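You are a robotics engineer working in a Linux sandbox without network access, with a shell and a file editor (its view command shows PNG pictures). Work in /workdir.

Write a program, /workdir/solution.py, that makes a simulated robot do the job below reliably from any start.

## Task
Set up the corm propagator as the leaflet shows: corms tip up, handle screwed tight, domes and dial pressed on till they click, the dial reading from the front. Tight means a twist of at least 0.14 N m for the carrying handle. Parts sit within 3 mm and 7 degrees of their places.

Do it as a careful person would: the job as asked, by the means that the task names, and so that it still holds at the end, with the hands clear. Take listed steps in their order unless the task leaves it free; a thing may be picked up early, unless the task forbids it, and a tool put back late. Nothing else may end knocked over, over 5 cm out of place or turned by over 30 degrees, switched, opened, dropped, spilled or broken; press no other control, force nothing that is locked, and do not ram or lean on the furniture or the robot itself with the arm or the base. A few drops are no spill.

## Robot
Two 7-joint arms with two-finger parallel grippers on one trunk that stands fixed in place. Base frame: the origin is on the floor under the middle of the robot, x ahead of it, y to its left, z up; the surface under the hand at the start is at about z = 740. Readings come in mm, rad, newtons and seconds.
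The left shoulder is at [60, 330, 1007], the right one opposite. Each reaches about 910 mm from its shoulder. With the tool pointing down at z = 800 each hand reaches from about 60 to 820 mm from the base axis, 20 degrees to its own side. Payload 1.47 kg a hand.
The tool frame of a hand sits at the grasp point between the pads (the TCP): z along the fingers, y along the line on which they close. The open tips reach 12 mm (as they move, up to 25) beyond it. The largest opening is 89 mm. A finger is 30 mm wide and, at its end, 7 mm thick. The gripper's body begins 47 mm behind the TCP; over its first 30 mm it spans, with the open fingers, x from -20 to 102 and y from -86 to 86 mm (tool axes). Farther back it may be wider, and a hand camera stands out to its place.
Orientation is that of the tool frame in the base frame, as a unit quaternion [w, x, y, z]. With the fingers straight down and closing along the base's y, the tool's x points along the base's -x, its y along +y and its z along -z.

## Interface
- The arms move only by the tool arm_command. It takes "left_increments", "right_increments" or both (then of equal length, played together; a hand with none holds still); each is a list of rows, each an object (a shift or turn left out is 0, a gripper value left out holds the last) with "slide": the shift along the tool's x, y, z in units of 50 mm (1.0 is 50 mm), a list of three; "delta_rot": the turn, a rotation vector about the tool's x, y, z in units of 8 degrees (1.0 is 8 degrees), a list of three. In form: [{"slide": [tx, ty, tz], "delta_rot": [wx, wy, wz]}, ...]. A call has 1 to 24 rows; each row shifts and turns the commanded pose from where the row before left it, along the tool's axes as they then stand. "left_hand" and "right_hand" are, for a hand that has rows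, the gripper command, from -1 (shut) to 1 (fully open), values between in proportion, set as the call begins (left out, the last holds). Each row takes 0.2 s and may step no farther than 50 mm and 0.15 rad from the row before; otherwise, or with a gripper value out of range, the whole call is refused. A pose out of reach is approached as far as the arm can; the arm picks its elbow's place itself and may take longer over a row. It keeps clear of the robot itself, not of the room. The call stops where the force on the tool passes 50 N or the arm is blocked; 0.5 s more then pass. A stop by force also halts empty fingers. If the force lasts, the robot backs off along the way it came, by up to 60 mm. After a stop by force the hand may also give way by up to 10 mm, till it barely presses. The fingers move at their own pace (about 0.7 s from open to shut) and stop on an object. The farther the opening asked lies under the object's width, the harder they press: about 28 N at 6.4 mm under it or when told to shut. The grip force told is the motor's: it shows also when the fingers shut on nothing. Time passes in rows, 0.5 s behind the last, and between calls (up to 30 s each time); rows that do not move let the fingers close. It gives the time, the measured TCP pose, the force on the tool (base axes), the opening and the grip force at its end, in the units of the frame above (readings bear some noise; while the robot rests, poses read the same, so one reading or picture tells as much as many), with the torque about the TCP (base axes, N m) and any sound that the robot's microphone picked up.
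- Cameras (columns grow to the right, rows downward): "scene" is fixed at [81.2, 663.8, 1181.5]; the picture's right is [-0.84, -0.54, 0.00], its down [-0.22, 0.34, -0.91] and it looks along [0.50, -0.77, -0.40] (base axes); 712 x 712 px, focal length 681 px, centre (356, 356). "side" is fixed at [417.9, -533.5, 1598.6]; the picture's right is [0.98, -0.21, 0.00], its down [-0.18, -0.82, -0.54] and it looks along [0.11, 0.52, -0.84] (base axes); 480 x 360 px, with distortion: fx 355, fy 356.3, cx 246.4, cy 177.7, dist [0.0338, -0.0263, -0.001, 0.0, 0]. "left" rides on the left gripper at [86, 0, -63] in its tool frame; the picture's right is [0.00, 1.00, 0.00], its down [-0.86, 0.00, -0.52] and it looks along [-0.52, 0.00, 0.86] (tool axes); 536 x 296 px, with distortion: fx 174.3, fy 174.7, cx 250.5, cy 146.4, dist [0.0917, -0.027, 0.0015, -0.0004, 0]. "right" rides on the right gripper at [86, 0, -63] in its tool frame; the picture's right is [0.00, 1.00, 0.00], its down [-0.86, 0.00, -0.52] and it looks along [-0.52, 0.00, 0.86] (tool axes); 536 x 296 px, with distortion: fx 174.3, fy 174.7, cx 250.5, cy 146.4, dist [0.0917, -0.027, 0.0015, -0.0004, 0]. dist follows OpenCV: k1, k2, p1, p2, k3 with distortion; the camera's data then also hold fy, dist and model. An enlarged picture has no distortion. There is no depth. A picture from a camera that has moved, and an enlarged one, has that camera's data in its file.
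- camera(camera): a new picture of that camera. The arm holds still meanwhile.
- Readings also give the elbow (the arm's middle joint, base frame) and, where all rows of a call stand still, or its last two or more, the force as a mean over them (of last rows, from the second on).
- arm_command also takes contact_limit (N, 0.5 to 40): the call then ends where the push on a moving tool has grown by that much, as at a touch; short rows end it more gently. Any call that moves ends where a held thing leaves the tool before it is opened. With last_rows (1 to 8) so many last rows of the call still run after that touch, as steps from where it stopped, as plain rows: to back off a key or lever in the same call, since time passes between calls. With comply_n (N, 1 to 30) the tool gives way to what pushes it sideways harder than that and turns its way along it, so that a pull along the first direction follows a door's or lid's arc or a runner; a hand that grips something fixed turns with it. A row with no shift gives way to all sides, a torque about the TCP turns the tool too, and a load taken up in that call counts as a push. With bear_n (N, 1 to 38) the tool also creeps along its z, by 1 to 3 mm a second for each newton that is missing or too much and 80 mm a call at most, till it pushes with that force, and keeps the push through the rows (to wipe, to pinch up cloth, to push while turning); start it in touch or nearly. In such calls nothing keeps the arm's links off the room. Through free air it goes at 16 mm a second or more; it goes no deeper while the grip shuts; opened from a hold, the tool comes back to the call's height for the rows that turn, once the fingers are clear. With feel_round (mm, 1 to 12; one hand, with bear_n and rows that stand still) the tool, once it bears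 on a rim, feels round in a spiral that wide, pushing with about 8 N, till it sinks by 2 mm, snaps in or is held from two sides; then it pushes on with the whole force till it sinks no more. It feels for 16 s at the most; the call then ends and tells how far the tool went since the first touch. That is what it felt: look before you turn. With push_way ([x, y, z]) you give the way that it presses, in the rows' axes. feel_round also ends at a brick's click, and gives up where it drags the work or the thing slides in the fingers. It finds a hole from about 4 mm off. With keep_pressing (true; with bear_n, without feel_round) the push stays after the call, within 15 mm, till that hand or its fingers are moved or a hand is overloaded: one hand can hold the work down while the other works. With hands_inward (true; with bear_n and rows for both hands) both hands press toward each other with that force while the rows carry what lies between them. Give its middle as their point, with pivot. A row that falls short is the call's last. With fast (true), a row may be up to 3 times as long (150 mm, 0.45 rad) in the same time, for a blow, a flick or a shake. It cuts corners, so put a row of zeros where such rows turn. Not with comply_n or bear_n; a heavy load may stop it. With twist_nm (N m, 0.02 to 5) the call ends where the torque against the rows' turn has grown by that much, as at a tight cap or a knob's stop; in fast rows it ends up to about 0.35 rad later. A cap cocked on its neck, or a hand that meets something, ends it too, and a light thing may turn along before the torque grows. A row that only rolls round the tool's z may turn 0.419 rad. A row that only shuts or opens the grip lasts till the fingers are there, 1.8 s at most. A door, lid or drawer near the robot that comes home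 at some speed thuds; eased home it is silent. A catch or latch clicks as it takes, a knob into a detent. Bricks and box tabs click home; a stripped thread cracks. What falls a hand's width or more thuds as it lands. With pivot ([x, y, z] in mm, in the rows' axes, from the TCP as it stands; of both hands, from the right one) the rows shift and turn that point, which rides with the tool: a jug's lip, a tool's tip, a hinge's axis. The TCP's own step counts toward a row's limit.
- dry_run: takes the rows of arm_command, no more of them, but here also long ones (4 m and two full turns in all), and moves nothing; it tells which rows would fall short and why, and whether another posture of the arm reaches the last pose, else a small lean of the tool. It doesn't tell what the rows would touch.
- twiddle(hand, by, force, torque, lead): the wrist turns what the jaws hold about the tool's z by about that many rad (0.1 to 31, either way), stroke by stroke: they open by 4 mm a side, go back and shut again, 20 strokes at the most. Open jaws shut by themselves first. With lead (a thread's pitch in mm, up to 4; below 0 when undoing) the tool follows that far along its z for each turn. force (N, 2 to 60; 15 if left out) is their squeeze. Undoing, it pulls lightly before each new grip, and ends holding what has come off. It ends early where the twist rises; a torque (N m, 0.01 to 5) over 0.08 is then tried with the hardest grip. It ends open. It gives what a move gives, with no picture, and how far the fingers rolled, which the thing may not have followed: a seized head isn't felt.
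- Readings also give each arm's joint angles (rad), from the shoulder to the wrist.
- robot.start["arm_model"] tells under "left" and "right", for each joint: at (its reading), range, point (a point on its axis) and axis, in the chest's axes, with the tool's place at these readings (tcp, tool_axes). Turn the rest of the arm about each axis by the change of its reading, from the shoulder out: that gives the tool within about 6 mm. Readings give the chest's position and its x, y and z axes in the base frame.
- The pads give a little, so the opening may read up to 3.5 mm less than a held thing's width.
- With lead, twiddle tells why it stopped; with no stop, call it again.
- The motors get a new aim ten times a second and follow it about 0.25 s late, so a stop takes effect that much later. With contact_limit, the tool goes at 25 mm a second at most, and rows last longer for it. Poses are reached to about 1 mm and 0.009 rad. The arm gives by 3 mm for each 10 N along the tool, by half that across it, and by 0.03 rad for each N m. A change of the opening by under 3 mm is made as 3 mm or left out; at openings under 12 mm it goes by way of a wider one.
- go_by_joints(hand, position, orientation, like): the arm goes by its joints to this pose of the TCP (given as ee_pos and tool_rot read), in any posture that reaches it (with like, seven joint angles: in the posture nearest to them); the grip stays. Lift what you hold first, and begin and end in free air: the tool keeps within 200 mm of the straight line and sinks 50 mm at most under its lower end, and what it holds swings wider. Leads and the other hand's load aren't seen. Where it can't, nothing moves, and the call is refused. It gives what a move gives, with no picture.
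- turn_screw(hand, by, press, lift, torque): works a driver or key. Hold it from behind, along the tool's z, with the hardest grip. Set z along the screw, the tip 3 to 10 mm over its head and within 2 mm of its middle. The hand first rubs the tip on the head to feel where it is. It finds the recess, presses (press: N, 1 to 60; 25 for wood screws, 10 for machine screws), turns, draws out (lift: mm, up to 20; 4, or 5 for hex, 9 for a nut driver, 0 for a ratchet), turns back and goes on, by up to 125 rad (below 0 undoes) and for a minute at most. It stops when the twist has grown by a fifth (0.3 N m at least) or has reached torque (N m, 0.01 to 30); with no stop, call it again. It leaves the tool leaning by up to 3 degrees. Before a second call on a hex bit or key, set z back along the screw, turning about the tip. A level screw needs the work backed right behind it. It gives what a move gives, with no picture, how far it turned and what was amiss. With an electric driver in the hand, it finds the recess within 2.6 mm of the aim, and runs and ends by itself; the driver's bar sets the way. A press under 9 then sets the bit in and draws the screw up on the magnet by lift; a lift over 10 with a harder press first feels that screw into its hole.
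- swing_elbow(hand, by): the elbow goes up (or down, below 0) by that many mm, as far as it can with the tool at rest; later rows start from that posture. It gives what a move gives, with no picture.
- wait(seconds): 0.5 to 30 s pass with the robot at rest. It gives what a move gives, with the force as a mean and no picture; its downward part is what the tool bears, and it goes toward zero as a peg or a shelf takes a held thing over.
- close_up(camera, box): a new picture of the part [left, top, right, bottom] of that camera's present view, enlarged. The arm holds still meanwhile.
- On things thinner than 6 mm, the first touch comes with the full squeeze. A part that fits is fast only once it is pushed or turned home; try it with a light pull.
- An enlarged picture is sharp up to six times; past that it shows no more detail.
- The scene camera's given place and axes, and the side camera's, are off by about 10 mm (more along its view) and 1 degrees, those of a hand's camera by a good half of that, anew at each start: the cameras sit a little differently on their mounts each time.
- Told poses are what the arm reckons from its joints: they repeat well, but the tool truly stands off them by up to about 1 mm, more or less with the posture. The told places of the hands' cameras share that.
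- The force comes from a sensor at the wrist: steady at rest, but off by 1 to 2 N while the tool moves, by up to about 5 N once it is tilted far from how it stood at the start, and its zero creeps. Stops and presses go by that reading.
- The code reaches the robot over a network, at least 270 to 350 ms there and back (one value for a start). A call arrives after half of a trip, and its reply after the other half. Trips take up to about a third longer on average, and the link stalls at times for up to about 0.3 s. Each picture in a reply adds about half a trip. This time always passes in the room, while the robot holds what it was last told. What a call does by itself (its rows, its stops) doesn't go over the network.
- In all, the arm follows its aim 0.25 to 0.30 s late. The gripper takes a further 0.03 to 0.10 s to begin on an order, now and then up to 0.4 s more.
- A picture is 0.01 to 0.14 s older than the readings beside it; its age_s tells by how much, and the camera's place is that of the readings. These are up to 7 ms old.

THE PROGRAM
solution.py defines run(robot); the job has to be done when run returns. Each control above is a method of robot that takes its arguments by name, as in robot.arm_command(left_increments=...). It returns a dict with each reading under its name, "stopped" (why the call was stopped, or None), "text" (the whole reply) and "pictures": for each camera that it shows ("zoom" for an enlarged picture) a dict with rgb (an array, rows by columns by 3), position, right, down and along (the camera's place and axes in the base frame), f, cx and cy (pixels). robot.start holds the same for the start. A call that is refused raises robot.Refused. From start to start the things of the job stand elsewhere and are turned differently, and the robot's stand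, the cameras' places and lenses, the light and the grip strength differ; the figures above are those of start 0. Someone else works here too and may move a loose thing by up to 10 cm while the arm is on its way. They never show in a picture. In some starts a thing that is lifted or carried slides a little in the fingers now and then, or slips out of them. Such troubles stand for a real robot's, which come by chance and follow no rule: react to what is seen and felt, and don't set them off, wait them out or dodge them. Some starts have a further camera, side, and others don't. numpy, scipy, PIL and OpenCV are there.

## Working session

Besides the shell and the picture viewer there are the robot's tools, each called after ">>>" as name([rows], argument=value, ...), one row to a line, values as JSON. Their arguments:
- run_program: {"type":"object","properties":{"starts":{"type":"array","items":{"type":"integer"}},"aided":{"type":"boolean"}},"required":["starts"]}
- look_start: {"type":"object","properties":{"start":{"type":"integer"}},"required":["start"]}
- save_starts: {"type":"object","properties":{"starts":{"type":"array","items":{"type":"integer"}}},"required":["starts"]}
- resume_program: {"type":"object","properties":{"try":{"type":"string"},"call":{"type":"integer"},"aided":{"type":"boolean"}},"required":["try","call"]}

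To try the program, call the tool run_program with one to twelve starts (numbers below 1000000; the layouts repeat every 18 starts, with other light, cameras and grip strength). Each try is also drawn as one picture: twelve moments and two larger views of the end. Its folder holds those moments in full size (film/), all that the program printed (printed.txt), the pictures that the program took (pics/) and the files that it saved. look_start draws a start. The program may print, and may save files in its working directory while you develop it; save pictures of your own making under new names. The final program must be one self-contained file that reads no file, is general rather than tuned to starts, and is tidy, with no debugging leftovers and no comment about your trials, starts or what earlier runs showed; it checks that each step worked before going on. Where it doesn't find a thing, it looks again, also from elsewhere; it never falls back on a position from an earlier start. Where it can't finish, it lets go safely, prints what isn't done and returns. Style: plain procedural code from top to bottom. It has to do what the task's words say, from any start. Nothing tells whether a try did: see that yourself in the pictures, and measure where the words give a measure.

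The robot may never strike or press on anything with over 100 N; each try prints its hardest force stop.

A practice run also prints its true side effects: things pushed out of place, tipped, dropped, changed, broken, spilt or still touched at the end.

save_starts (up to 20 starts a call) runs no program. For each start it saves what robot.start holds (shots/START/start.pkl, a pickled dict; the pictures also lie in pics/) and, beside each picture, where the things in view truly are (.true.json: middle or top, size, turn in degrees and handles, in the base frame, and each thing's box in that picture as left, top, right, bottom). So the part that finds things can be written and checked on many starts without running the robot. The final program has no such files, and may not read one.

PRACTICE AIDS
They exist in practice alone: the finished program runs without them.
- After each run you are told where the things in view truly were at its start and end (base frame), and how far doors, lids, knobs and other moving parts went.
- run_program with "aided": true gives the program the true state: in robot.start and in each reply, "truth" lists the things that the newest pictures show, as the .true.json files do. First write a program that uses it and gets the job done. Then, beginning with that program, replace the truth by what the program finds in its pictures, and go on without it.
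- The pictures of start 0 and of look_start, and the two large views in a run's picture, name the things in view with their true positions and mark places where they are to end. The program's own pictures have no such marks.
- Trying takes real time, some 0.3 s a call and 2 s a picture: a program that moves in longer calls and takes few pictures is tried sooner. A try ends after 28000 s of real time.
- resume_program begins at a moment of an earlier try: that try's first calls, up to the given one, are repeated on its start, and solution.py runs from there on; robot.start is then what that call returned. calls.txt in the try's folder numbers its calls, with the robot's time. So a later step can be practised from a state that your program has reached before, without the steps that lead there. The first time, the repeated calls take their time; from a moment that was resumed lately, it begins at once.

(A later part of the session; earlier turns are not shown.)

```bash
cd /workdir && cat p2c_stray.py p7b_recover.py
```

```text
# ---------------------------------------------------------------- finding a part that lies anyhow
RANDOM = np.random.default_rng(0)


def height_of(kind):
    return max(column[2] for column in COLUMNS[kind])


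def middle_of(part):
    return to_world(part, height_of(part["kind"]) / 2 * UP)


def silhouettes(kind):
    """Sixty edge samples round a part's middle, as they show from each 15 degrees between its top and its foot."""
    part, table = {"kind": kind, "p": -height_of(kind) / 2 * UP, "R": np.eye(3)}, []
    for angle in np.radians(np.arange(7.5, 180, 15)):
        eye = (0, 300, 0) if kind == "label" else (300 * np.sin(angle), 0, 300 * np.cos(angle))
        E = visible_edges({"p": np.array(eye), "hands": []}, part, [], clip=False)
        table.append(E[np.linspace(0, len(E) - 1, 60).astype(int), :6])
    return np.array(table)


def likeness(view, clues, name, table, middles, turns):
    """How much the picture looks like the part in each of these poses."""
    kind, (edges, colours) = name.split()[-1], clues
    eye = unit(np.einsum("ni,nij->nj", view["p"] - middles, turns))
    if kind != "label":
        turns = turns @ Rot.from_rotvec(np.arctan2(eye[:, 1], eye[:, 0])[:, None] * UP).as_matrix()
    E, back = table[(np.degrees(np.arccos(eye[:, 2])) / 15.01).astype(int)], turns.transpose(0, 2, 1)
    score = edge_score(view, edges, middles[:, None] + E[..., :3] @ back, E[..., 3:] @ back)
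    for colour, wanted, P in STRAY_MARKS[name]:
        share = sample(colours[colour], project(view, middles[:, None] + (P - height_of(kind) / 2 * UP) @ back)).mean(1)
        score *= 0.2 + 0.8 * (share if wanted else 1 - share)
    if kind == "dial":  # of its two ends, only the face is pale
        end = np.sign(eye[:, 2, None, None]) * disc(height_of(kind) / 2, 8)
        pale = sample(colours["pale"], project(view, middles[:, None] + end @ back)).mean(1)
        score *= 1 - 0.7 * ramp(np.abs(eye[:, 2]), 0.1, 0.4) * np.abs(pale - (eye[:, 2] > 0))
    return score * (0.3 + 0.7 * ramp(np.abs(eye[:, 1]), 0.1, 0.4) if kind == "label" else 1)


def shaken(middles, turns, shift, degrees):
    """The poses, each moved and turned a little at random."""
    jolt = Rot.from_rotvec(RANDOM.normal(size=middles.shape) * degrees, degrees=True).as_matrix()
    return middles + RANDOM.normal(size=middles.shape) * shift, jolt @ turns


def skin(part, rings=40, count=24):
    """Points all over a part."""
    if part["kind"] == "label":
        return to_world(part, outline(part, None)[::24 // count, :3])
    heights, radii = np.array(PROFILES[part["kind"]], float).T
    levels = np.linspace(0.5, heights[-1] - 0.5, rings)
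    return to_world(part, np.vstack([disc(z, np.interp(z, heights, radii), count) for z in levels]))


def landings(kind, spot, reach, things):
    """Many poses in which a part may have come to rest within reach of a spot, upright or toppled."""
    ticks = np.arange(-reach, reach, 2.0)
    floor = np.stack(np.broadcast_arrays(spot[0] + ticks, spot[1] + ticks[:, None], TABLE + 60), -1)
    for _ in range(8):
        floor[..., 2] -= np.maximum(room(floor, things), 0)
    body = skin({"kind": kind, "p": -height_of(kind) / 2 * UP, "R": np.eye(3)}, 6, 6)
    ground, floor = ndimage.maximum_filter(floor[..., 2], 2), floor.reshape(-1, 3)

    def resting(middles, turns):
        P = body @ turns.transpose(0, 2, 1)
        under = sample(ground, (middles[:, None, :2] + P[..., :2] - floor[0, :2]) / 2)
        return np.c_[middles[:, :2], (np.maximum(under, TABLE) - P[..., 2]).max(1)]

    poses = [(floor + height_of(kind) / 2 * UP, Rot.from_rotvec(RANDOM.uniform(0, 7, (len(floor), 1)) * UP).as_matrix())]
    for _ in range(8 if kind in ("label", "handle") else 4):
        turns = Rot.from_quat(RANDOM.normal(size=(len(floor), 4))).as_matrix()
        middles = resting(floor, turns)
        for degrees in (40, 30, 25, 20, 15, 12, 10, 8, 6, 5):
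            tried = shaken(middles, turns, 0, degrees)[1]
            rested = resting(middles, tried)
            better = rested[:, 2] < middles[:, 2]
            middles[better], turns[better] = rested[better], tried[better]
        poses.append((middles, turns))
    return [np.concatenate(values) for values in zip(*poses)]


def room(P, things):
    """How far each point is from the table and from these things."""
    return np.min([P[..., 2] - TABLE] + [distance(thing, P) for thing in things], 0)


def unexplained(view, slack, things):
    """The picture's evidence, with busy patterns and the edges that known things account for dimmed."""
    edges, colours = evidence(view, slack)
    edges = np.maximum(edges - cv2.GaussianBlur(edges.mean(0), (0, 0), 6 + 2 * slack), 0) * 1.2
    dimmed = np.zeros(edges.shape, np.float32)
    for middle, half in hand_boxes(OPEN)[5:]:
        corners = to_world(view["hands"][0], middle + (half + 1) * (2 * np.indices((2, 2, 2)).reshape(3, -1).T - 1))
        for layer in [*edges, *colours.values()]:
            cv2.fillConvexPoly(layer, cv2.convexHull(np.rint(project(view, corners)).astype(np.int32)), 0)
    for E in view.setdefault("known", [visible_edges(view, dict(thing, rough=True), []) for thing in things]):
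        for P, way in zip(E[:, :3], E[:, 3:6]):
            a, b = project(view, [P - 2 * way, P + 2 * way])
            layer = round(np.arctan2(a[0] - b[0], b[1] - a[1]) * 8 / np.pi) % 8
            cv2.line(dimmed[layer], np.rint(a).astype(int), np.rint(b).astype(int), 0.6, int(2 * slack + 2))
    return edges * (1 - np.maximum(dimmed, np.maximum(np.roll(dimmed, 1, 0), np.roll(dimmed, -1, 0)))), colours


def credit(part):
    return part["match"] ** 2 * part["score"]


def spot_stray(views, name, middles, turns, things, slacks):
    """Narrows many guesses at a part's pose down to the few that the pictures bear out, best first."""
    kind = name.split()[-1]
    table, solid = silhouettes(kind), [thing for thing in things if thing["kind"] != "hand"]
    for slack in slacks:
        scores = []
        for view in views:
            clues = unexplained(view, max(1.0, slack * view["f"] / np.linalg.norm(view["p"] - middles.mean(0))), things)
            scores.append(np.concatenate([likeness(view, clues, name, table, middles[i:i + 5000], turns[i:i + 5000])
                                          for i in range(0, len(middles), 5000)]))
        score = np.sort(scores, 0)[-2:].prod(0) ** 0.5 * (0.5 + np.min(scores, 0))
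        score *= 1 - 0.5 * ramp(middles[:, 0] - STATE["leaflet"], -10, 20)  # the leaflet has pictures of the parts
        order = np.argsort(-score)[:4000]
        body = np.r_[table[5, ::5, :3], table[5, ::5, :3] * (-1, -1, 1), [(0, 0, 0)]]
        sunk = -room(middles[order, None] + body @ turns[order].transpose(0, 2, 1), solid).min(1)
        score[order] *= ramp(sunk, slack + 4, slack)
        order = order[np.argsort(-score[order])]
        cells = np.round(np.c_[middles[order] / 20, turns[order, :, 2]])
        best = order[np.sort(np.unique(cells, axis=0, return_index=True)[1])][:int(12 + 20 * slack)]
        scored = zip(middles[best], turns[best], score[best])
        middles, turns = shaken(np.repeat(middles[best], 250, 0), np.repeat(turns[best], 250, 0), 0.7 * slack, 3 * slack)
    found, spread = [], (3, 3, 3, 8, 8, 8 * (kind == "label"))
    for middle, R, score in scored:
        if len(found) < 6 and sum(np.linalg.norm(middle_of(other) - middle) < 20 for other in found) < 3:
            part = {"name": name, "kind": kind, "p": middle - R @ UP * height_of(kind) / 2, "R": R, "score": score}
            found.append(fit(part, views, spread, (2.5, 1.5, 1, 0.8), things, R, middle))
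    return sorted(found, key=credit, reverse=True)


# ---------------------------------------------------------------- going after a part that has slipped away
# Turn of the hand, how far it stands back and up, and its tilt, for three looks at one spot.
ANGLES = [(20, 0, 200, -20), (20, 90, 180, 5), (110, 70, 180, 5)]


def known():
    """All the things whose places are known, and a hand that holds a part out."""
    parts = [part for part in loose() if not part.get("unseen")]
    stands = [placed(part, stand) for part in parts for stand in STANDS.get(part["kind"], [])]
    things = [STATE["base"], *STATE["trays"].values()] + seated() + parts + stands + STATE["stands"]
    return [dict(thing, parts=[]) for thing in things] + [tool(hand) for hand in ARMS if "held" in ARMS[hand]]


def hand_for(spot):
    return "left" if spot[1] > 0 else "right"


def look_round(hand, spot, size):
    """Pictures of a spot from three sides."""
    use(hand)
    views = []
    for angle in ANGLES:
        look_from(hand, np.r_[spot[:2], max(spot[2], TABLE + 20)], *angle)
        views.append(look(hand, ball(spot, size)))
    return views


def see_stray(hand, guess):
    """A part's pose by close looks from three sides, or None if they don't show it there."""
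    views = look_round(hand, middle_of(guess), max(height_of(guess["kind"]), 50) + 45)
    turns = np.array([guess["R"]] * 4 + [guess["R"] @ np.diag([1, -1, -1])]).repeat(4000, 0)
    poses = shaken(np.tile(middle_of(guess), (len(turns), 1)), turns, 5, 12)
    part = spot_stray(views, guess["name"], *poses, known(), (2, 1.2, 0.7))[0]
    spread = (3, 3, 3, 4, 4, 4 * (guess["kind"] == "label"))
    direct = dict(part, p=guess["p"], R=guess["R"])
    direct = fit(direct, views, spread, (5, 3, 2, 1.2, 0.8), known(), guess["R"], middle_of(guess))
    if direct["match"] > part["match"] + 0.03 and direct["R"][:, 2] @ part["R"][:, 2] > 0:
        part = direct
    part["p"] = part["p"] + np.clip(-room(skin(part), [*STATE["trays"].values(), STATE["base"]]).min(), 0, 2) * UP
    for view in views if part["kind"] == "dial" else []:
        part = read_dial(view, part)
    for v in views: v["world"] = known(); v["guess"] = guess; show("close", v, [part], known())  #dbg
    print("close", fmt(part), "score %.2f" % part["score"], true(part))  #dbg
    least = 0.05 if part["kind"] == "label" and part["match"] > 0.72 else 0.09
    return part if part["match"] > 0.58 and credit(part) > least else None


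def apart_from(part, others):
    return [other for other in others if np.linalg.norm(middle_of(other) - middle_of(part)) > 20]


def find_stray(name, spot):
    """Looks for a part round a spot, then over the rest of the table, and last wherever a faint sign of it showed."""
    places, faint = [STATE["base"]["p"] + (70, 0, 0)] + [tray["p"] for tray in STATE["trays"].values()], []
    places.sort(key=lambda place: np.linalg.norm(place - spot))
    for place in [spot] + places + [place - (130, 0, 0) for place in places]:
        place = np.r_[place[:2], TABLE + 20]
        views = look_round(hand_for(place), place, 300)
        guesses = spot_stray(views, name, *landings(name.split()[-1], place, 180, known()), known(), (3.5, 2.5, 1.5, 1))
        for v in views: v["world"] = known(); v["guess"] = guesses[0]; show("wide", v, guesses[:1], known())  #dbg
        print("wide", [(middle_of(g).round().tolist(), round(lean_of(g["R"])), round(float(g["score"]), 2), round(g["match"], 2)) for g in guesses[:3]])  #dbg
        for _ in range(2):
            if guesses and guesses[0]["score"] > 0.09:
                part = see_stray(hand_for(guesses[0]["p"]), guesses[0])
                if part:
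                    return part
                guesses = apart_from(guesses[0], guesses)
        faint += guesses
    for _ in range(4):
        guess = max(faint, key=credit, default=None)
        part = guess and see_stray(hand_for(guess["p"]), guess)
        if part:
            return part
        faint = apart_from(guess, faint)
    raise RuntimeError("a %s has gone astray and wasn't found" % name)


def pinch(points, tips, yaw, tilt):
    """The TCP for shutting on a part with the fingertips about at 'tips', and the part's width there."""
    R = orient(yaw, tilt)
    x, y, z = ((points - tips) @ R).T
    y, well_inside = (y[(np.abs(x) < 13) & (z < depth)] for depth in (0.5, -2.5))
    if len(well_inside) < 12 or np.ptp(y) > min(np.ptp(well_inside) + 1, OPEN - 12) or z.min() < -55:
        return None
    return {"p": tips + R @ (0, (y.min() + y.max()) / 2, -tip_z(np.ptp(y))), "width": np.ptp(y), "gap": np.ptp(y) + 9}


def ways_to_hold(part):
    """Grips on a part that lies anyhow: by its top to seat it, by its side to hand it over, or any to move it.
    A grip's slant is the hand's tilt at which the part would stand upright."""
    kind, axis, points = part["kind"], part["R"][:, 2], skin(part)
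    levels, least, most = SIDE_GRIPS[kind]
    guide = part["R"][:, 1] if kind == "label" and axis[2] > 0.65 else axis
    for yaw in np.degrees(np.arctan2(guide[1], guide[0])) + np.arange(0, 360, 10):
        along = np.abs(turn(yaw)[:, 1] @ part["R"])
        x, _, z = turn(-yaw) @ axis
        lean = np.degrees(np.arctan2(x, z))
        frame = turn(yaw) @ Rot.from_euler("y", lean, degrees=True).as_matrix()
        spin = yaw_of(frame.T @ part["R"])

        def squared(level, spin):
            """The part as the pads will turn it."""
            return dict(part, p=to_world(part, level * UP) - level * frame[:, 2], R=frame @ turn(spin))

        tips, width, opening = GRIPS[kind]
        if along[1] > 0.8 and along[0] < 0.1 if kind == "label" else along[2] < 0.2:
            held = squared(tips + 4, 0 if kind == "label" else spin)
            for slant in [0] if kind == "handle" else range(-30, 31, 5):
                p = held["p"] + frame @ grip_point({"kind": kind, "p": np.zeros(3)}, 0, slant)
                yield {"way": "top", "part": held, "p": p, "yaw": yaw, "tilt": slant - lean, "slant": slant, "spin": spin,
                       "width": width, "gap": min(opening, width + 13), "spare": 1, "skew": along[2]}
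        slants = np.sign(lean) * np.arange(75, 106, 5) if along[2] < 0.2 and 35 < abs(lean) < 145 else []
        for level, slant in product(levels, slants):
            held = squared(level, spin)
            past_axis = to_world(held, level * UP) + most * orient(yaw, slant - lean)[:, 2]
            grip = pinch(skin(held), past_axis, yaw, slant - lean)
            if grip:
                yield dict(grip, way="side", part=held, yaw=yaw, tilt=slant - lean, slant=slant, spare=most - least + 1,
                           skew=along[2] + 0.06 * levels.index(level))
        if (along.max() if kind == "label" else max(along[2], 1 - along[2] ** 2)) < 0.96:
            continue
        for depth in {most, min(most, middle_of(part)[2] + 14 - points[:, 2].max())} if axis[2] ** 2 > 0.4 else [most]:
            for shift, tilt in product(range(-20, 21, 10), (0, -20, 20)):
                grip = pinch(points, middle_of(part) + orient(yaw, tilt) @ (shift, 0, depth), yaw, tilt)
                if grip:
                    skew = 0.5 * np.sqrt(1 - along.max() ** 2) * (kind == "label") + along[2] * (1.1 - along[2])
                    skew += abs(shift) / 200 + (20 - tilt) / 80 * (axis[2] < -0.7)
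                    yield dict(grip, way="any", part=part, yaw=yaw, tilt=tilt, spare=most - least + 1, skew=skew)


def room_for(grip, things):
    """How much room the open hand has on its way down to a grip."""
    tips = [(x, side * (grip["gap"] / 2 + y), tip_z(grip["gap"]))
            for x, y, side in product(range(-15, 16, 3), (0, 3.5, 7), (-1, 1))]
    P = np.r_[hand_points(grip["gap"]), tips] @ orient(grip["yaw"], grip["tilt"]).T + grip["p"]
    P = np.vstack([P + (grip["spare"] - 1 + up) * UP for up in (0, 10, 22, 36, 55)])
    leaflet = max(STATE["leaflet"], middle_of(grip["part"])[0] + 20) + 0.4 * (P[:, 2] - TABLE)
    return min(room(P, things).min(), (leaflet + 5 - P[:, 0]).min())


def alike(grip, other):
    return np.linalg.norm(grip["p"] - other["p"]) < 12 and abs(wrap(2 * (grip["yaw"] - other["yaw"]))) < 50


def plan_stray(part, goal, hands):
    """The best grip on a stray part, or None if there is no room for any."""
    kind, options, ends = part["kind"], [], {}
    things = [thing for thing in known() if distance(thing, middle_of(part)) < 130]
    points, at_goal = hand_points(GRIPS[kind][2]), columns(goal["p"])
    for grip in ways_to_hold(part):
        for hand in hands if abs(grip["tilt"]) <= 40 else []:
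            merit = {"top": 18, "side": 9, "any": 0}[grip["way"]] + RANDOM.uniform() - 12 * grip["skew"]
            merit -= 0.06 * abs(grip["tilt"]) + 0.3 * strain(hand, grip["p"], grip["yaw"], grip["tilt"]) ** 1.2
            merit -= 10 * sum(alike(grip, missed) for missed in STATE["missed"])
            if grip["way"] == "top":
                turns = {"dial": [-grip["spin"]], "label": [0, 180]}.get(kind, range(0, 360, 10))
                yaws = [heading(hand, goal["p"]) - 22] if kind == "handle" else yaw_of(goal["R"]) + np.array(turns)
                key = (hand, grip["slant"], yaws[0])
                if key not in ends:
                    ends[key] = max((comfort(hand, goal, yaw, grip["slant"], points, at_goal), yaw) for yaw in yaws)
                merit += 0.7 * min(ends[key][0] - 10, 0) - 0.08 * abs(grip["slant"])
                grip = dict(grip, goal_yaw=ends[key][1])
            elif grip["way"] == "side":
                merit -= 0.1 * abs(abs(grip["slant"]) - 90) + (SIDE[hand] * goal["p"][1] > 0)
            options.append(dict(grip, hand=hand, merit=merit))
    best = {"merit": -30}
    for grip in sorted(options, key=lambda grip: -grip["merit"]):
        if grip["merit"] + 4 > best["merit"]:
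            space = room_for(grip, things)
            merit = grip["merit"] + min(space, 4) + 12 * min(space, 0)
            if merit > best["merit"]:
                best = dict(grip, merit=merit)
    print("stray plan", {k: (np.round(v, 1).tolist() if not isinstance(v, str) else v) for k, v in best.items() if k != "part"})  #dbg
    return best if "hand" in best else None


def seize(grip):
    """Tries a grip on a stray part; one that fails is noted, so that the next try goes another way."""
    hand = grip["hand"]
    use(hand)
    if (travel(hand, grip["p"] + 45 * UP, grip["yaw"], grip["tilt"], grip["gap"])
            and grasp(hand, grip["part"], grip["p"], grip["width"], grip["spare"])):
        return True
    STATE["missed"].append(grip)
    return False


def hand_over(giver, goal):
    """Turns the held part upright over the base's side, and has the other hand take it from above. Tells that grip."""
    arm, taker, side = ARMS[giver], OTHER[giver], SIDE[giver]
    tilt = np.clip(upright_tilt(giver), -90, 90)
    x, y, _ = STATE["base"]["p"]
    spot = np.r_[min(x - 15, 565), (0, 915) if goal["kind"] == "handle" else (np.clip(y + 100 * side, -150, 150), 945)]
    if not travel(giver, spot, -90 * side * np.sign(tilt), 0) or move(giver, tilt=tilt)["stopped"] or lost(giver):
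        return None
    st(giver, "held out")  #dbg
    for _ in range(3):
        part = see_stray(taker, carried(giver)) if holding(giver) else None
        grip = part and plan_stray(part, goal, [taker])
        if grip and grip["way"] == "top" and seize(grip):
            move(giver, gap=arm.pop("held")["opening"] + 6)
            st(taker, "taken over")  #dbg
            move(giver, arm["aim"] + (0, 60 * side, 0), step=10)
            move(giver, arm["aim"] + (0, 170 * side, 0))
            move(giver, tilt=0)
            park(giver)
            return grip
    park(taker)
    move(giver, tilt=0)
    return None


def recover(part, seat):
    """Gets a stray part upright into a hand. Tells the hand and its yaw for the seat, or None."""
    seat["astray"], goal = part["p"], placed(STATE["base"], seat)
    grip = plan_stray(part, goal, ARMS)
    if not grip or not seize(grip) or not lift(grip["hand"]):
        return None
    hand = grip["hand"]
    if grip["way"] != "top":
        grip = grip["way"] == "side" and holding(hand) and hand_over(hand, goal)
    if not grip:
        put_down(hand)
        seat["astray"] = ARMS[hand]["p"]
    return grip and (grip["hand"], grip["goal_yaw"])
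```

```bash
cd /workdir && cat p2_fit.py && cat dbg.py && ls runs/063_start1011/*close.pkl | head -50 && ls /tmp/w && cat /tmp/w/t25.py
```

```text
# ---------------------------------------------------------------- pictures
def make_view(picture):
    left, _, right = np.linalg.svd(np.c_[picture["right"], picture["down"], picture["along"]])
    return {"p": np.array(picture["position"], float), "R": left @ right, "rgb": picture["rgb"],
            "f": picture["f"], "fy": picture.get("fy", picture["f"]), "cx": picture["cx"],
            "cy": picture["cy"], "dist": picture.get("dist", np.zeros(5)), "hands": [], "white": np.ones(3)}


def project(view, P):
    c = to_local(view, P)
    z = np.maximum(c[..., 2], 1.0)
    x, y = c[..., 0] / z, c[..., 1] / z
    if np.any(view["dist"]):
        k1, k2, p1, p2, k3 = view["dist"]
        r2 = np.minimum(x * x + y * y, 3.2)
        gain = 1 + r2 * (k1 + r2 * (k2 + r2 * k3))
        x, y = (x * gain + 2 * p1 * x * y + p2 * (r2 + 2 * x * x),
                y * gain + p1 * (r2 + 2 * y * y) + 2 * p2 * x * y)
    return np.stack([view["cx"] + view["f"] * x, view["cy"] + view["fy"] * y], -1)


def in_picture(view, uv, border=3):
    height, width = view["rgb"].shape[:2]
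    return (uv.min(-1) > border) & (uv[..., 0] < width - 1 - border) & (uv[..., 1] < height - 1 - border)


def hidden(view, P, things, margin, start=0.0):
    """Which points have one of the things between them and the camera."""
    steps = start + np.r_[np.arange(0, 12, 1.5), np.arange(12, 130, 4.0), np.arange(130, 300, 8.0)]
    way = view["p"] - P
    steps = np.minimum(steps, np.linalg.norm(way, axis=1)[:, None] - 45)
    ray = P[:, None] + unit(way)[:, None] * steps[..., None]
    result = np.zeros(len(P), bool)
    for thing in things:
        reach = {"base": 170, "hand": 130, "handle": 120}.get(thing["kind"], 60)
        near = np.linalg.norm(ray - thing["p"], axis=-1) < reach
        blocked = np.zeros(near.shape, bool)
        blocked[near] = distance(thing, ray[near]) < margin
        result |= blocked.any(1)
    return result


def visible_edges(view, thing, others, clip=True):
    if thing.get("parts"):
        whole = [dict(thing, parts=[])] + [placed(thing, part) for part in thing["parts"]]
        return np.vstack([visible_edges(view, one, [other for other in whole if other is not one] + list(others))
                          for one in whole])
    E = outline(thing, to_local(thing, view["p"]))
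    E = np.c_[to_world(thing, E[:, :3]), E[:, 3:6] @ thing["R"].T, E[:, 6:] @ thing["R"].T]
    E = E[in_picture(view, project(view, E[:, :3]))] if clip else E
    if thing["kind"] == "hand" or not len(E):
        return E
    keep = ~hidden(view, E[:, :3], view["hands"] + list(others), 0.8)
    if thing["kind"] == "dome":
        keep &= ~((to_local(thing, E[:, :3])[:, 2] > 40) & hidden(view, E[:, :3], [thing], -0.3, 1.5))
    elif thing["kind"] == "cup":
        inner = np.hypot(*to_local(thing, E[:, :3])[:, :2].T) < 20.4
        high = to_local(thing, E[:, :3])[:, 2] > 25
        ray = unit(to_local(thing, view["p"]) - to_local(thing, E[:, :3]))
        climb = (36 - to_local(thing, E[:, :3])[:, 2]) / np.maximum(ray[:, 2], 0.05)
        mouth = np.hypot(*(to_local(thing, E[:, :3]) + ray * climb[:, None])[:, :2].T)
        keep &= np.where(inner & high, mouth < 21.4, ~hidden(view, E[:, :3], [thing], -0.3, 1.5))
    elif thing["kind"] not in ("base", "tray"):
        keep &= ~hidden(view, E[:, :3], [thing], -0.2, 1.0)
    return E[keep]


def find_edges(view, E, reach):
    """The nearest clear edge in the picture across each sample: place, normal, weight, px per mm."""
    P = E[:, :3]
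    uv = project(view, P)
    along = unit(project(view, P + 0.2 * E[:, 3:6]) - uv)
    normal = np.c_[along[:, 1], -along[:, 0]]
    normal[((project(view, P + 0.2 * E[:, 6:]) - uv) * normal).sum(1) < 0] *= -1
    scale = view["f"] / to_local(view, P)[:, 2]
    span = np.maximum(reach * scale, 2.0)
    blur = max(0.7, np.median(span) / 10)
    image = cv2.GaussianBlur(view["rgb"].astype(np.float32), (0, 0), blur)
    ticks = np.linspace(-1, 1, 31)
    profile = 0
    for k in (-1.5, 0, 1.5):
        q = uv[:, None] + (ticks * span[:, None])[..., None] * normal[:, None] + k * along[:, None]
        q = q.astype(np.float32)
        profile = profile + cv2.remap(image, q[..., 0], q[..., 1], cv2.INTER_CUBIC,
                                      borderMode=cv2.BORDER_REPLICATE) / 3
    slope = (profile[:, 2:] - profile[:, :-2]) / (span[:, None, None] * 2 / 15) * 2.5 * np.hypot(blur, 1)
    step = np.where(E[:, 6:].any(1)[:, None], slope.mean(2), np.sqrt((slope ** 2).mean(2)))
    peak = (step[:, 1:-1] >= step[:, 2:]) & (step[:, 1:-1] >= step[:, :-2])
    score = peak * np.sqrt(np.maximum(step[:, 1:-1], 0)) * np.exp(-ticks[2:-2] ** 2)
    i, rows = score.argmax(1) + 1, np.arange(len(P))
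    a, b, c = step[rows, i - 1], step[rows, i], step[rows, i + 1]
    shift = (ticks[i + 1] + np.clip(0.5 * (a - c) / (a - 2 * b + c - 1e-9), -1, 1) / 15) * span
    found = uv + shift[:, None] * normal
    weight = np.clip((b - 3) / 10, 0, 1) * (score.max(1) > 0) * in_picture(view, found)
    return found, normal, weight, scale


def fit(thing, views, spread, reaches=(3, 2, 1.2, 0.8), others=(), axes=np.eye(3), pivot=None):
    """Moves a copy of the thing till its edges match the pictures. spread is the leeway along and
    about the axes, in mm and degrees. The copy's 'match' is the share of its edges that were found."""
    pivot = thing["p"] if pivot is None else pivot
    spread = np.r_[spread[:3], np.radians(spread[3:])]
    free = np.flatnonzero(spread)

    def posed(x):
        R = Rot.from_rotvec(axes @ (x * spread)[3:]).as_matrix()
        return dict(thing, p=pivot + R @ (thing["p"] - pivot) + axes @ (x * spread)[:3], R=R @ thing["R"])

    def misfit(x):
        moved = posed(x)
        return np.concatenate([((project(view, to_world(moved, P)) - found) * normal).sum(1) / scale
                               for view, P, found, normal, _, scale in seen])

    x, error, weight, scale = np.zeros(6), np.zeros(0), np.zeros(0), np.ones(0)
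    for reach in reaches:
        seen, moved = [], posed(x)
        for view in views:
            E = visible_edges(view, moved, others)
            if len(E):
                seen.append((view, to_local(moved, E[:, :3])) + find_edges(view, E, reach))
        if not seen:
            return dict(thing, match=0.0, count=0)
        weight, scale = (np.concatenate([s[k] for s in seen]) for k in (4, 5))
        for _ in range(4):
            error = misfit(x)
            J = np.array([(misfit(x + 1e-3 * np.eye(6)[k]) - error) / 1e-3 for k in free]).T.reshape(len(error), -1)
            w = weight / (1 + (error / (0.25 * reach)) ** 2) / 0.5 ** 2
            x[free] -= np.linalg.solve(J.T @ (J * w[:, None]) + np.eye(len(free)), J.T @ (w * error) + x[free])
    good = weight * (np.abs(misfit(x)) < np.maximum(0.5, 0.8 / scale))
    return dict(posed(x), match=float(good.mean()), count=len(good))


import pickle, time
DBG = {"n": 0}
import builtins
def print(*a):
    with open("log.txt", "a") as f: builtins.print(*a, file=f)
def trace(r):
    press = [l for l in r["text"].split("\n") if "hardest press" in l or "heard" in l]
    with open("trace.txt", "a") as f:
        builtins.print(r["time_s"], *[(h, r[h + "_ee_pos"], r[h + "_elbow"], r[h + "_joint angles"]) for h in ("left", "right")], press, file=f)
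def overlay(view, things, k=1.5, others=None):
    im = cv2.resize(np.ascontiguousarray(view["rgb"][..., ::-1]), None, fx=k, fy=k, interpolation=cv2.INTER_CUBIC)
    for t in things:
        E = visible_edges(view, t, others if others is not None else [])
        for u in (project(view, E[:, :3]) if len(E) else []):
            cv2.circle(im, (int(((u[0] + .5) * k - .5) * 16), int(((u[1] + .5) * k - .5) * 16)), 16, (0, 0, 255), -1, cv2.LINE_AA, 4)
    return np.ascontiguousarray(im[::-1, ::-1])
def show(tag, view, things, others=None):
    DBG["n"] += 1
    im = overlay(view, things, others=others)
    cv2.putText(im, f"{DBG['n']} {tag} " + " ".join(f"{t.get('match', 0):.2f}" for t in things[:4]), (4, 18), 0, 0.6, (255, 255, 0), 2)
    cv2.imwrite(f"d{DBG['n']:03d}_{tag}.jpg", im, [1, 88])
    v = dict(view, rgb=cv2.imencode(".png", view["rgb"])[1])
    pickle.dump((v, things, others), open(f"d{DBG['n']:03d}_{tag}.pkl", "wb"))
def unshow(path):
    v, things, others = pickle.load(open(path, "rb"))
    v["rgb"] = cv2.imdecode(v["rgb"], 1)
    return v, things, others
def fmt(t):
    return f"{t['kind']} {np.round(t['p'], 2).tolist()} yaw {yaw_of(t['R']):.2f} lean {lean_of(t['R']):.2f} match {t.get('match', 0):.2f}/{t.get('count', 0)}"
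def st(h, tag=""):
    a = ARMS[h]; r = STATE["reply"]
    extra = [l for l in r["text"].split("\n") if not any(k in l for k in ("_ee_pos", "_tool_rot", "_ft_force", "_torque", "_finger_gap", "_gripper_force", "_joint a", "_elbow", "chest", "time_s", "mean force", "allow a turn"))]
    print("  ", tag, r["time_s"], a["p"].round(1).tolist(), "e", (a["p"] - a["aim"]).round(1).tolist(), "yaw %.1f" % a["yaw"], "F", a["force"].round(1).tolist(), "T", r[h + "_torque"], "gap", a["gap"], r[h + "_gripper_force"], "j3,7", a["joints"][2], a["joints"][6], (r["stopped"] or "")[:90], [e[:150] for e in extra if not e.startswith(("stops so far", "stopped in row"))])
def checkpoint(tag, **more):
    pickle.dump((ARMS, {k: v for k, v in STATE.items() if k not in ("robot", "reply")}, more), open(f"cp_{tag}.pkl", "wb")); print("CHECKPOINT", tag, STATE["reply"]["time_s"])
    if tag == str(globals().get("STOP")): raise RuntimeError("dev stop")
def restore(robot, path):
    import glob
    arms, state, more = pickle.load(open(glob.glob("/workdir/runs/" + path)[0], "rb"))
    for h in ARMS: ARMS[h].update(arms[h])
    STATE.update(state); STATE["robot"] = robot
    for s in STATE["seated"]: s.setdefault("tries", 1)
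    STATE["leaflet"] = max(tray["p"][0] for tray in STATE["trays"].values()) + TRAY[0] + 25
    note(robot.wait(seconds=0.5))
    if "ASTRAY" in globals():
        for h in ARMS: ARMS[h].pop("yaw"); take_aim_from_reading(h)
    return more
def true(thing):
    T = DBG.get("truth")
    if not T: return ""
    if isinstance(T, dict): T = T["things"]
    T = [t for t in T if t["name"].split()[-1] == thing["kind"]]
    if not T: return ""
    mid = thing["p"] + thing["R"][:, 2] * {"cup": 18, "corm": 17, "dome": 26, "label": 25, "dial": 8.6, "handle": 57.4}.get(thing["kind"], 0)
    t = min(T, key=lambda t: np.linalg.norm(np.array(t["centre"]) - mid))
    return "TRUE-EST %s yaw %s tilt %s" % ((np.array(t["centre"]) - mid).round(1).tolist(), t.get("yaw"), t.get("tilt"))
def things_true():
    T = DBG.get("truth") or []
    return T["things"] if isinstance(T, dict) else T
def dev_drop(hand, seat, yaw):
    i = len(STATE["seated"])
    if i not in globals().get("DROPS", []): return
    DROPS.remove(i); rng = np.random.default_rng([SEED, i, int(STATE["leaflet"])])
    arm, kind = ARMS[hand], seat["kind"]
    hover = (45 if kind == "dome" else MOUTHS[kind][0] + 15) * UP
    held = arm["held"]; tilt = upright_tilt(hand)
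    p = to_world(STATE["base"], seat["p"]) + hover - orient(yaw, tilt) @ held["p"]
    yaw = wrist_yaw(hand, p, yaw)
    across = route(hand, np.r_[p, yaw, tilt], hand_points(arm["gap"], held))
    follow(hand, shaft(hand, arm["aim"], arm["yaw"], arm["tilt"], across[0, 2])[1:], step=25)
    k = len(across) - (rng.integers(3, 6) if rng.random() < 0.5 else rng.integers(3, max(4, len(across) - 2)))
    follow(hand, across[1:k], step=25)
    follow(hand, across[k:k + 3], gap=min(OPEN, arm["gap"] + 30), step=25)
    move(hand, gap=0); print("FORCED DROP")
runs/063_start1011/d007_close.pkl
runs/063_start1011/d008_close.pkl
runs/063_start1011/d009_close.pkl
runs/063_start1011/d010_close.pkl
runs/063_start1011/d011_close.pkl
runs/063_start1011/d012_close.pkl
runs/063_start1011/d016_close.pkl
runs/063_start1011/d017_close.pkl
runs/063_start1011/d018_close.pkl
runs/063_start1011/d019_close.pkl
runs/063_start1011/d020_close.pkl
runs/063_start1011/d021_close.pkl
runs/063_start1011/d025_close.pkl
runs/063_start1011/d026_close.pkl
runs/063_start1011/d027_close.pkl
runs/063_start1011/d028_close.pkl
runs/063_start1011/d029_close.pkl
runs/063_start1011/d030_close.pkl
runs/063_start1011/d037_close.pkl
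runs/063_start1011/d038_close.pkl
runs/063_start1011/d039_close.pkl
runs/063_start1011/d040_close.pkl
runs/063_start1011/d041_close.pkl
runs/063_start1011/d042_close.pkl
runs/063_start1011/d043_close.pkl
runs/063_start1011/d044_close.pkl
runs/063_start1011/d045_close.pkl
runs/063_start1011/d046_close.pkl
runs/063_start1011/d047_close.pkl
runs/063_start1011/d048_close.pkl
runs/063_start1011/d052_close.pkl
runs/063_start1011/d053_close.pkl
runs/063_start1011/d054_close.pkl
runs/063_start1011/d058_close.pkl
runs/063_start1011/d059_close.pkl
runs/063_start1011/d060_close.pkl
runs/063_start1011/d064_close.pkl
runs/063_start1011/d065_close.pkl
runs/063_start1011/d066_close.pkl
runs/063_start1011/d070_close.pkl
runs/063_start1011/d071_close.pkl
runs/063_start1011/d072_close.pkl
runs/063_start1011/d073_close.pkl
runs/063_start1011/d074_close.pkl
runs/063_start1011/d075_close.pkl
runs/063_start1011/d076_close.pkl
runs/063_start1011/d077_close.pkl
runs/063_start1011/d078_close.pkl
runs/063_start1011/d079_close.pkl
runs/063_start1011/d080_close.pkl
cases.pkl
cases2.pkl
d001_spot.jpg
d001_spot.pkl
d002_spot.jpg
d002_spot.pkl
d003_spot.jpg
d003_spot.pkl
d004_spot.jpg
d004_spot.pkl
runs
solution.py
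t21.py
t22.py
t23.py
t24.py
t25.py
import glob,time,sys,os
src=open('solution.py').read().replace('''               "wood": ramp(tint''','''               "chalked": ramp(cv2.GaussianBlur(detail, (0, 0), view["f"] / 120), 0.07, 0.25),
               "dusky": ramp(light, 0.95, 0.65) * ramp(100 * light / around, 1.15, 0.85),
               "wood": ramp(tint''')
exec(src)
import builtins; print=builtins.print
from multiprocessing import Pool
STATE["leaflet"]=800
cases=pickle.load(open('cases2.pkl','rb'))
V={0:[("black",True,TAB),("lettered",True,TEXT)],1:[("black",True,TAB),("chalked",True,TEXT)],2:[("dusky",True,TAB),("chalked",True,TEXT)]}
def one(a):
    i,var=a; global RANDOM
    RANDOM=np.random.default_rng(i); STRAY_MARKS["black label"]=V[var]
    c,w,p=cases[i]; out="%d V%d %s "%(i,var,c[0][5:21])
    def say(g): return "e%.0f a%.0f s%.2f m%.2f"%(np.linalg.norm(middle_of(g)-middle_of(p)),np.degrees(np.arccos(np.clip(g["R"][:,2]@p["R"][:,2],-1,1))),g["score"],g["match"])
    vs=[unshow(f)[0] for f in c]; world=vs[0]["world"]; guess=vs[0]["guess"]
    for v in vs: v.pop("known",None)
    if w and middle_of(p)[2]<850:
        ws=[unshow(f)[0] for f in w]
        for v in ws: v.pop("known",None)
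        gs=spot_stray(ws,"black label",*landings("label",middle_of(p)+(30,-40,0),180,world),world,(3.5,2.5,1.5,1))
        out+="WIDE "+say(gs[0])+" ; "+say((apart_from(gs[0],gs)+gs)[0]); guess=gs[0]
    turns = np.array([guess["R"]] * 4 + [guess["R"] @ np.diag([1, -1, -1])]).repeat(4000, 0)
    poses = shaken(np.tile(middle_of(guess), (len(turns), 1)), turns, 5, 12)
    out+="  CLOSE "+say(spot_stray(vs,"black label",*poses,world,(2,1.2,0.7))[0])
    return out
for r in Pool(os.cpu_count()).map(one,[(i,v) for i in range(len(cases)) for v in V],1): print(r)
```

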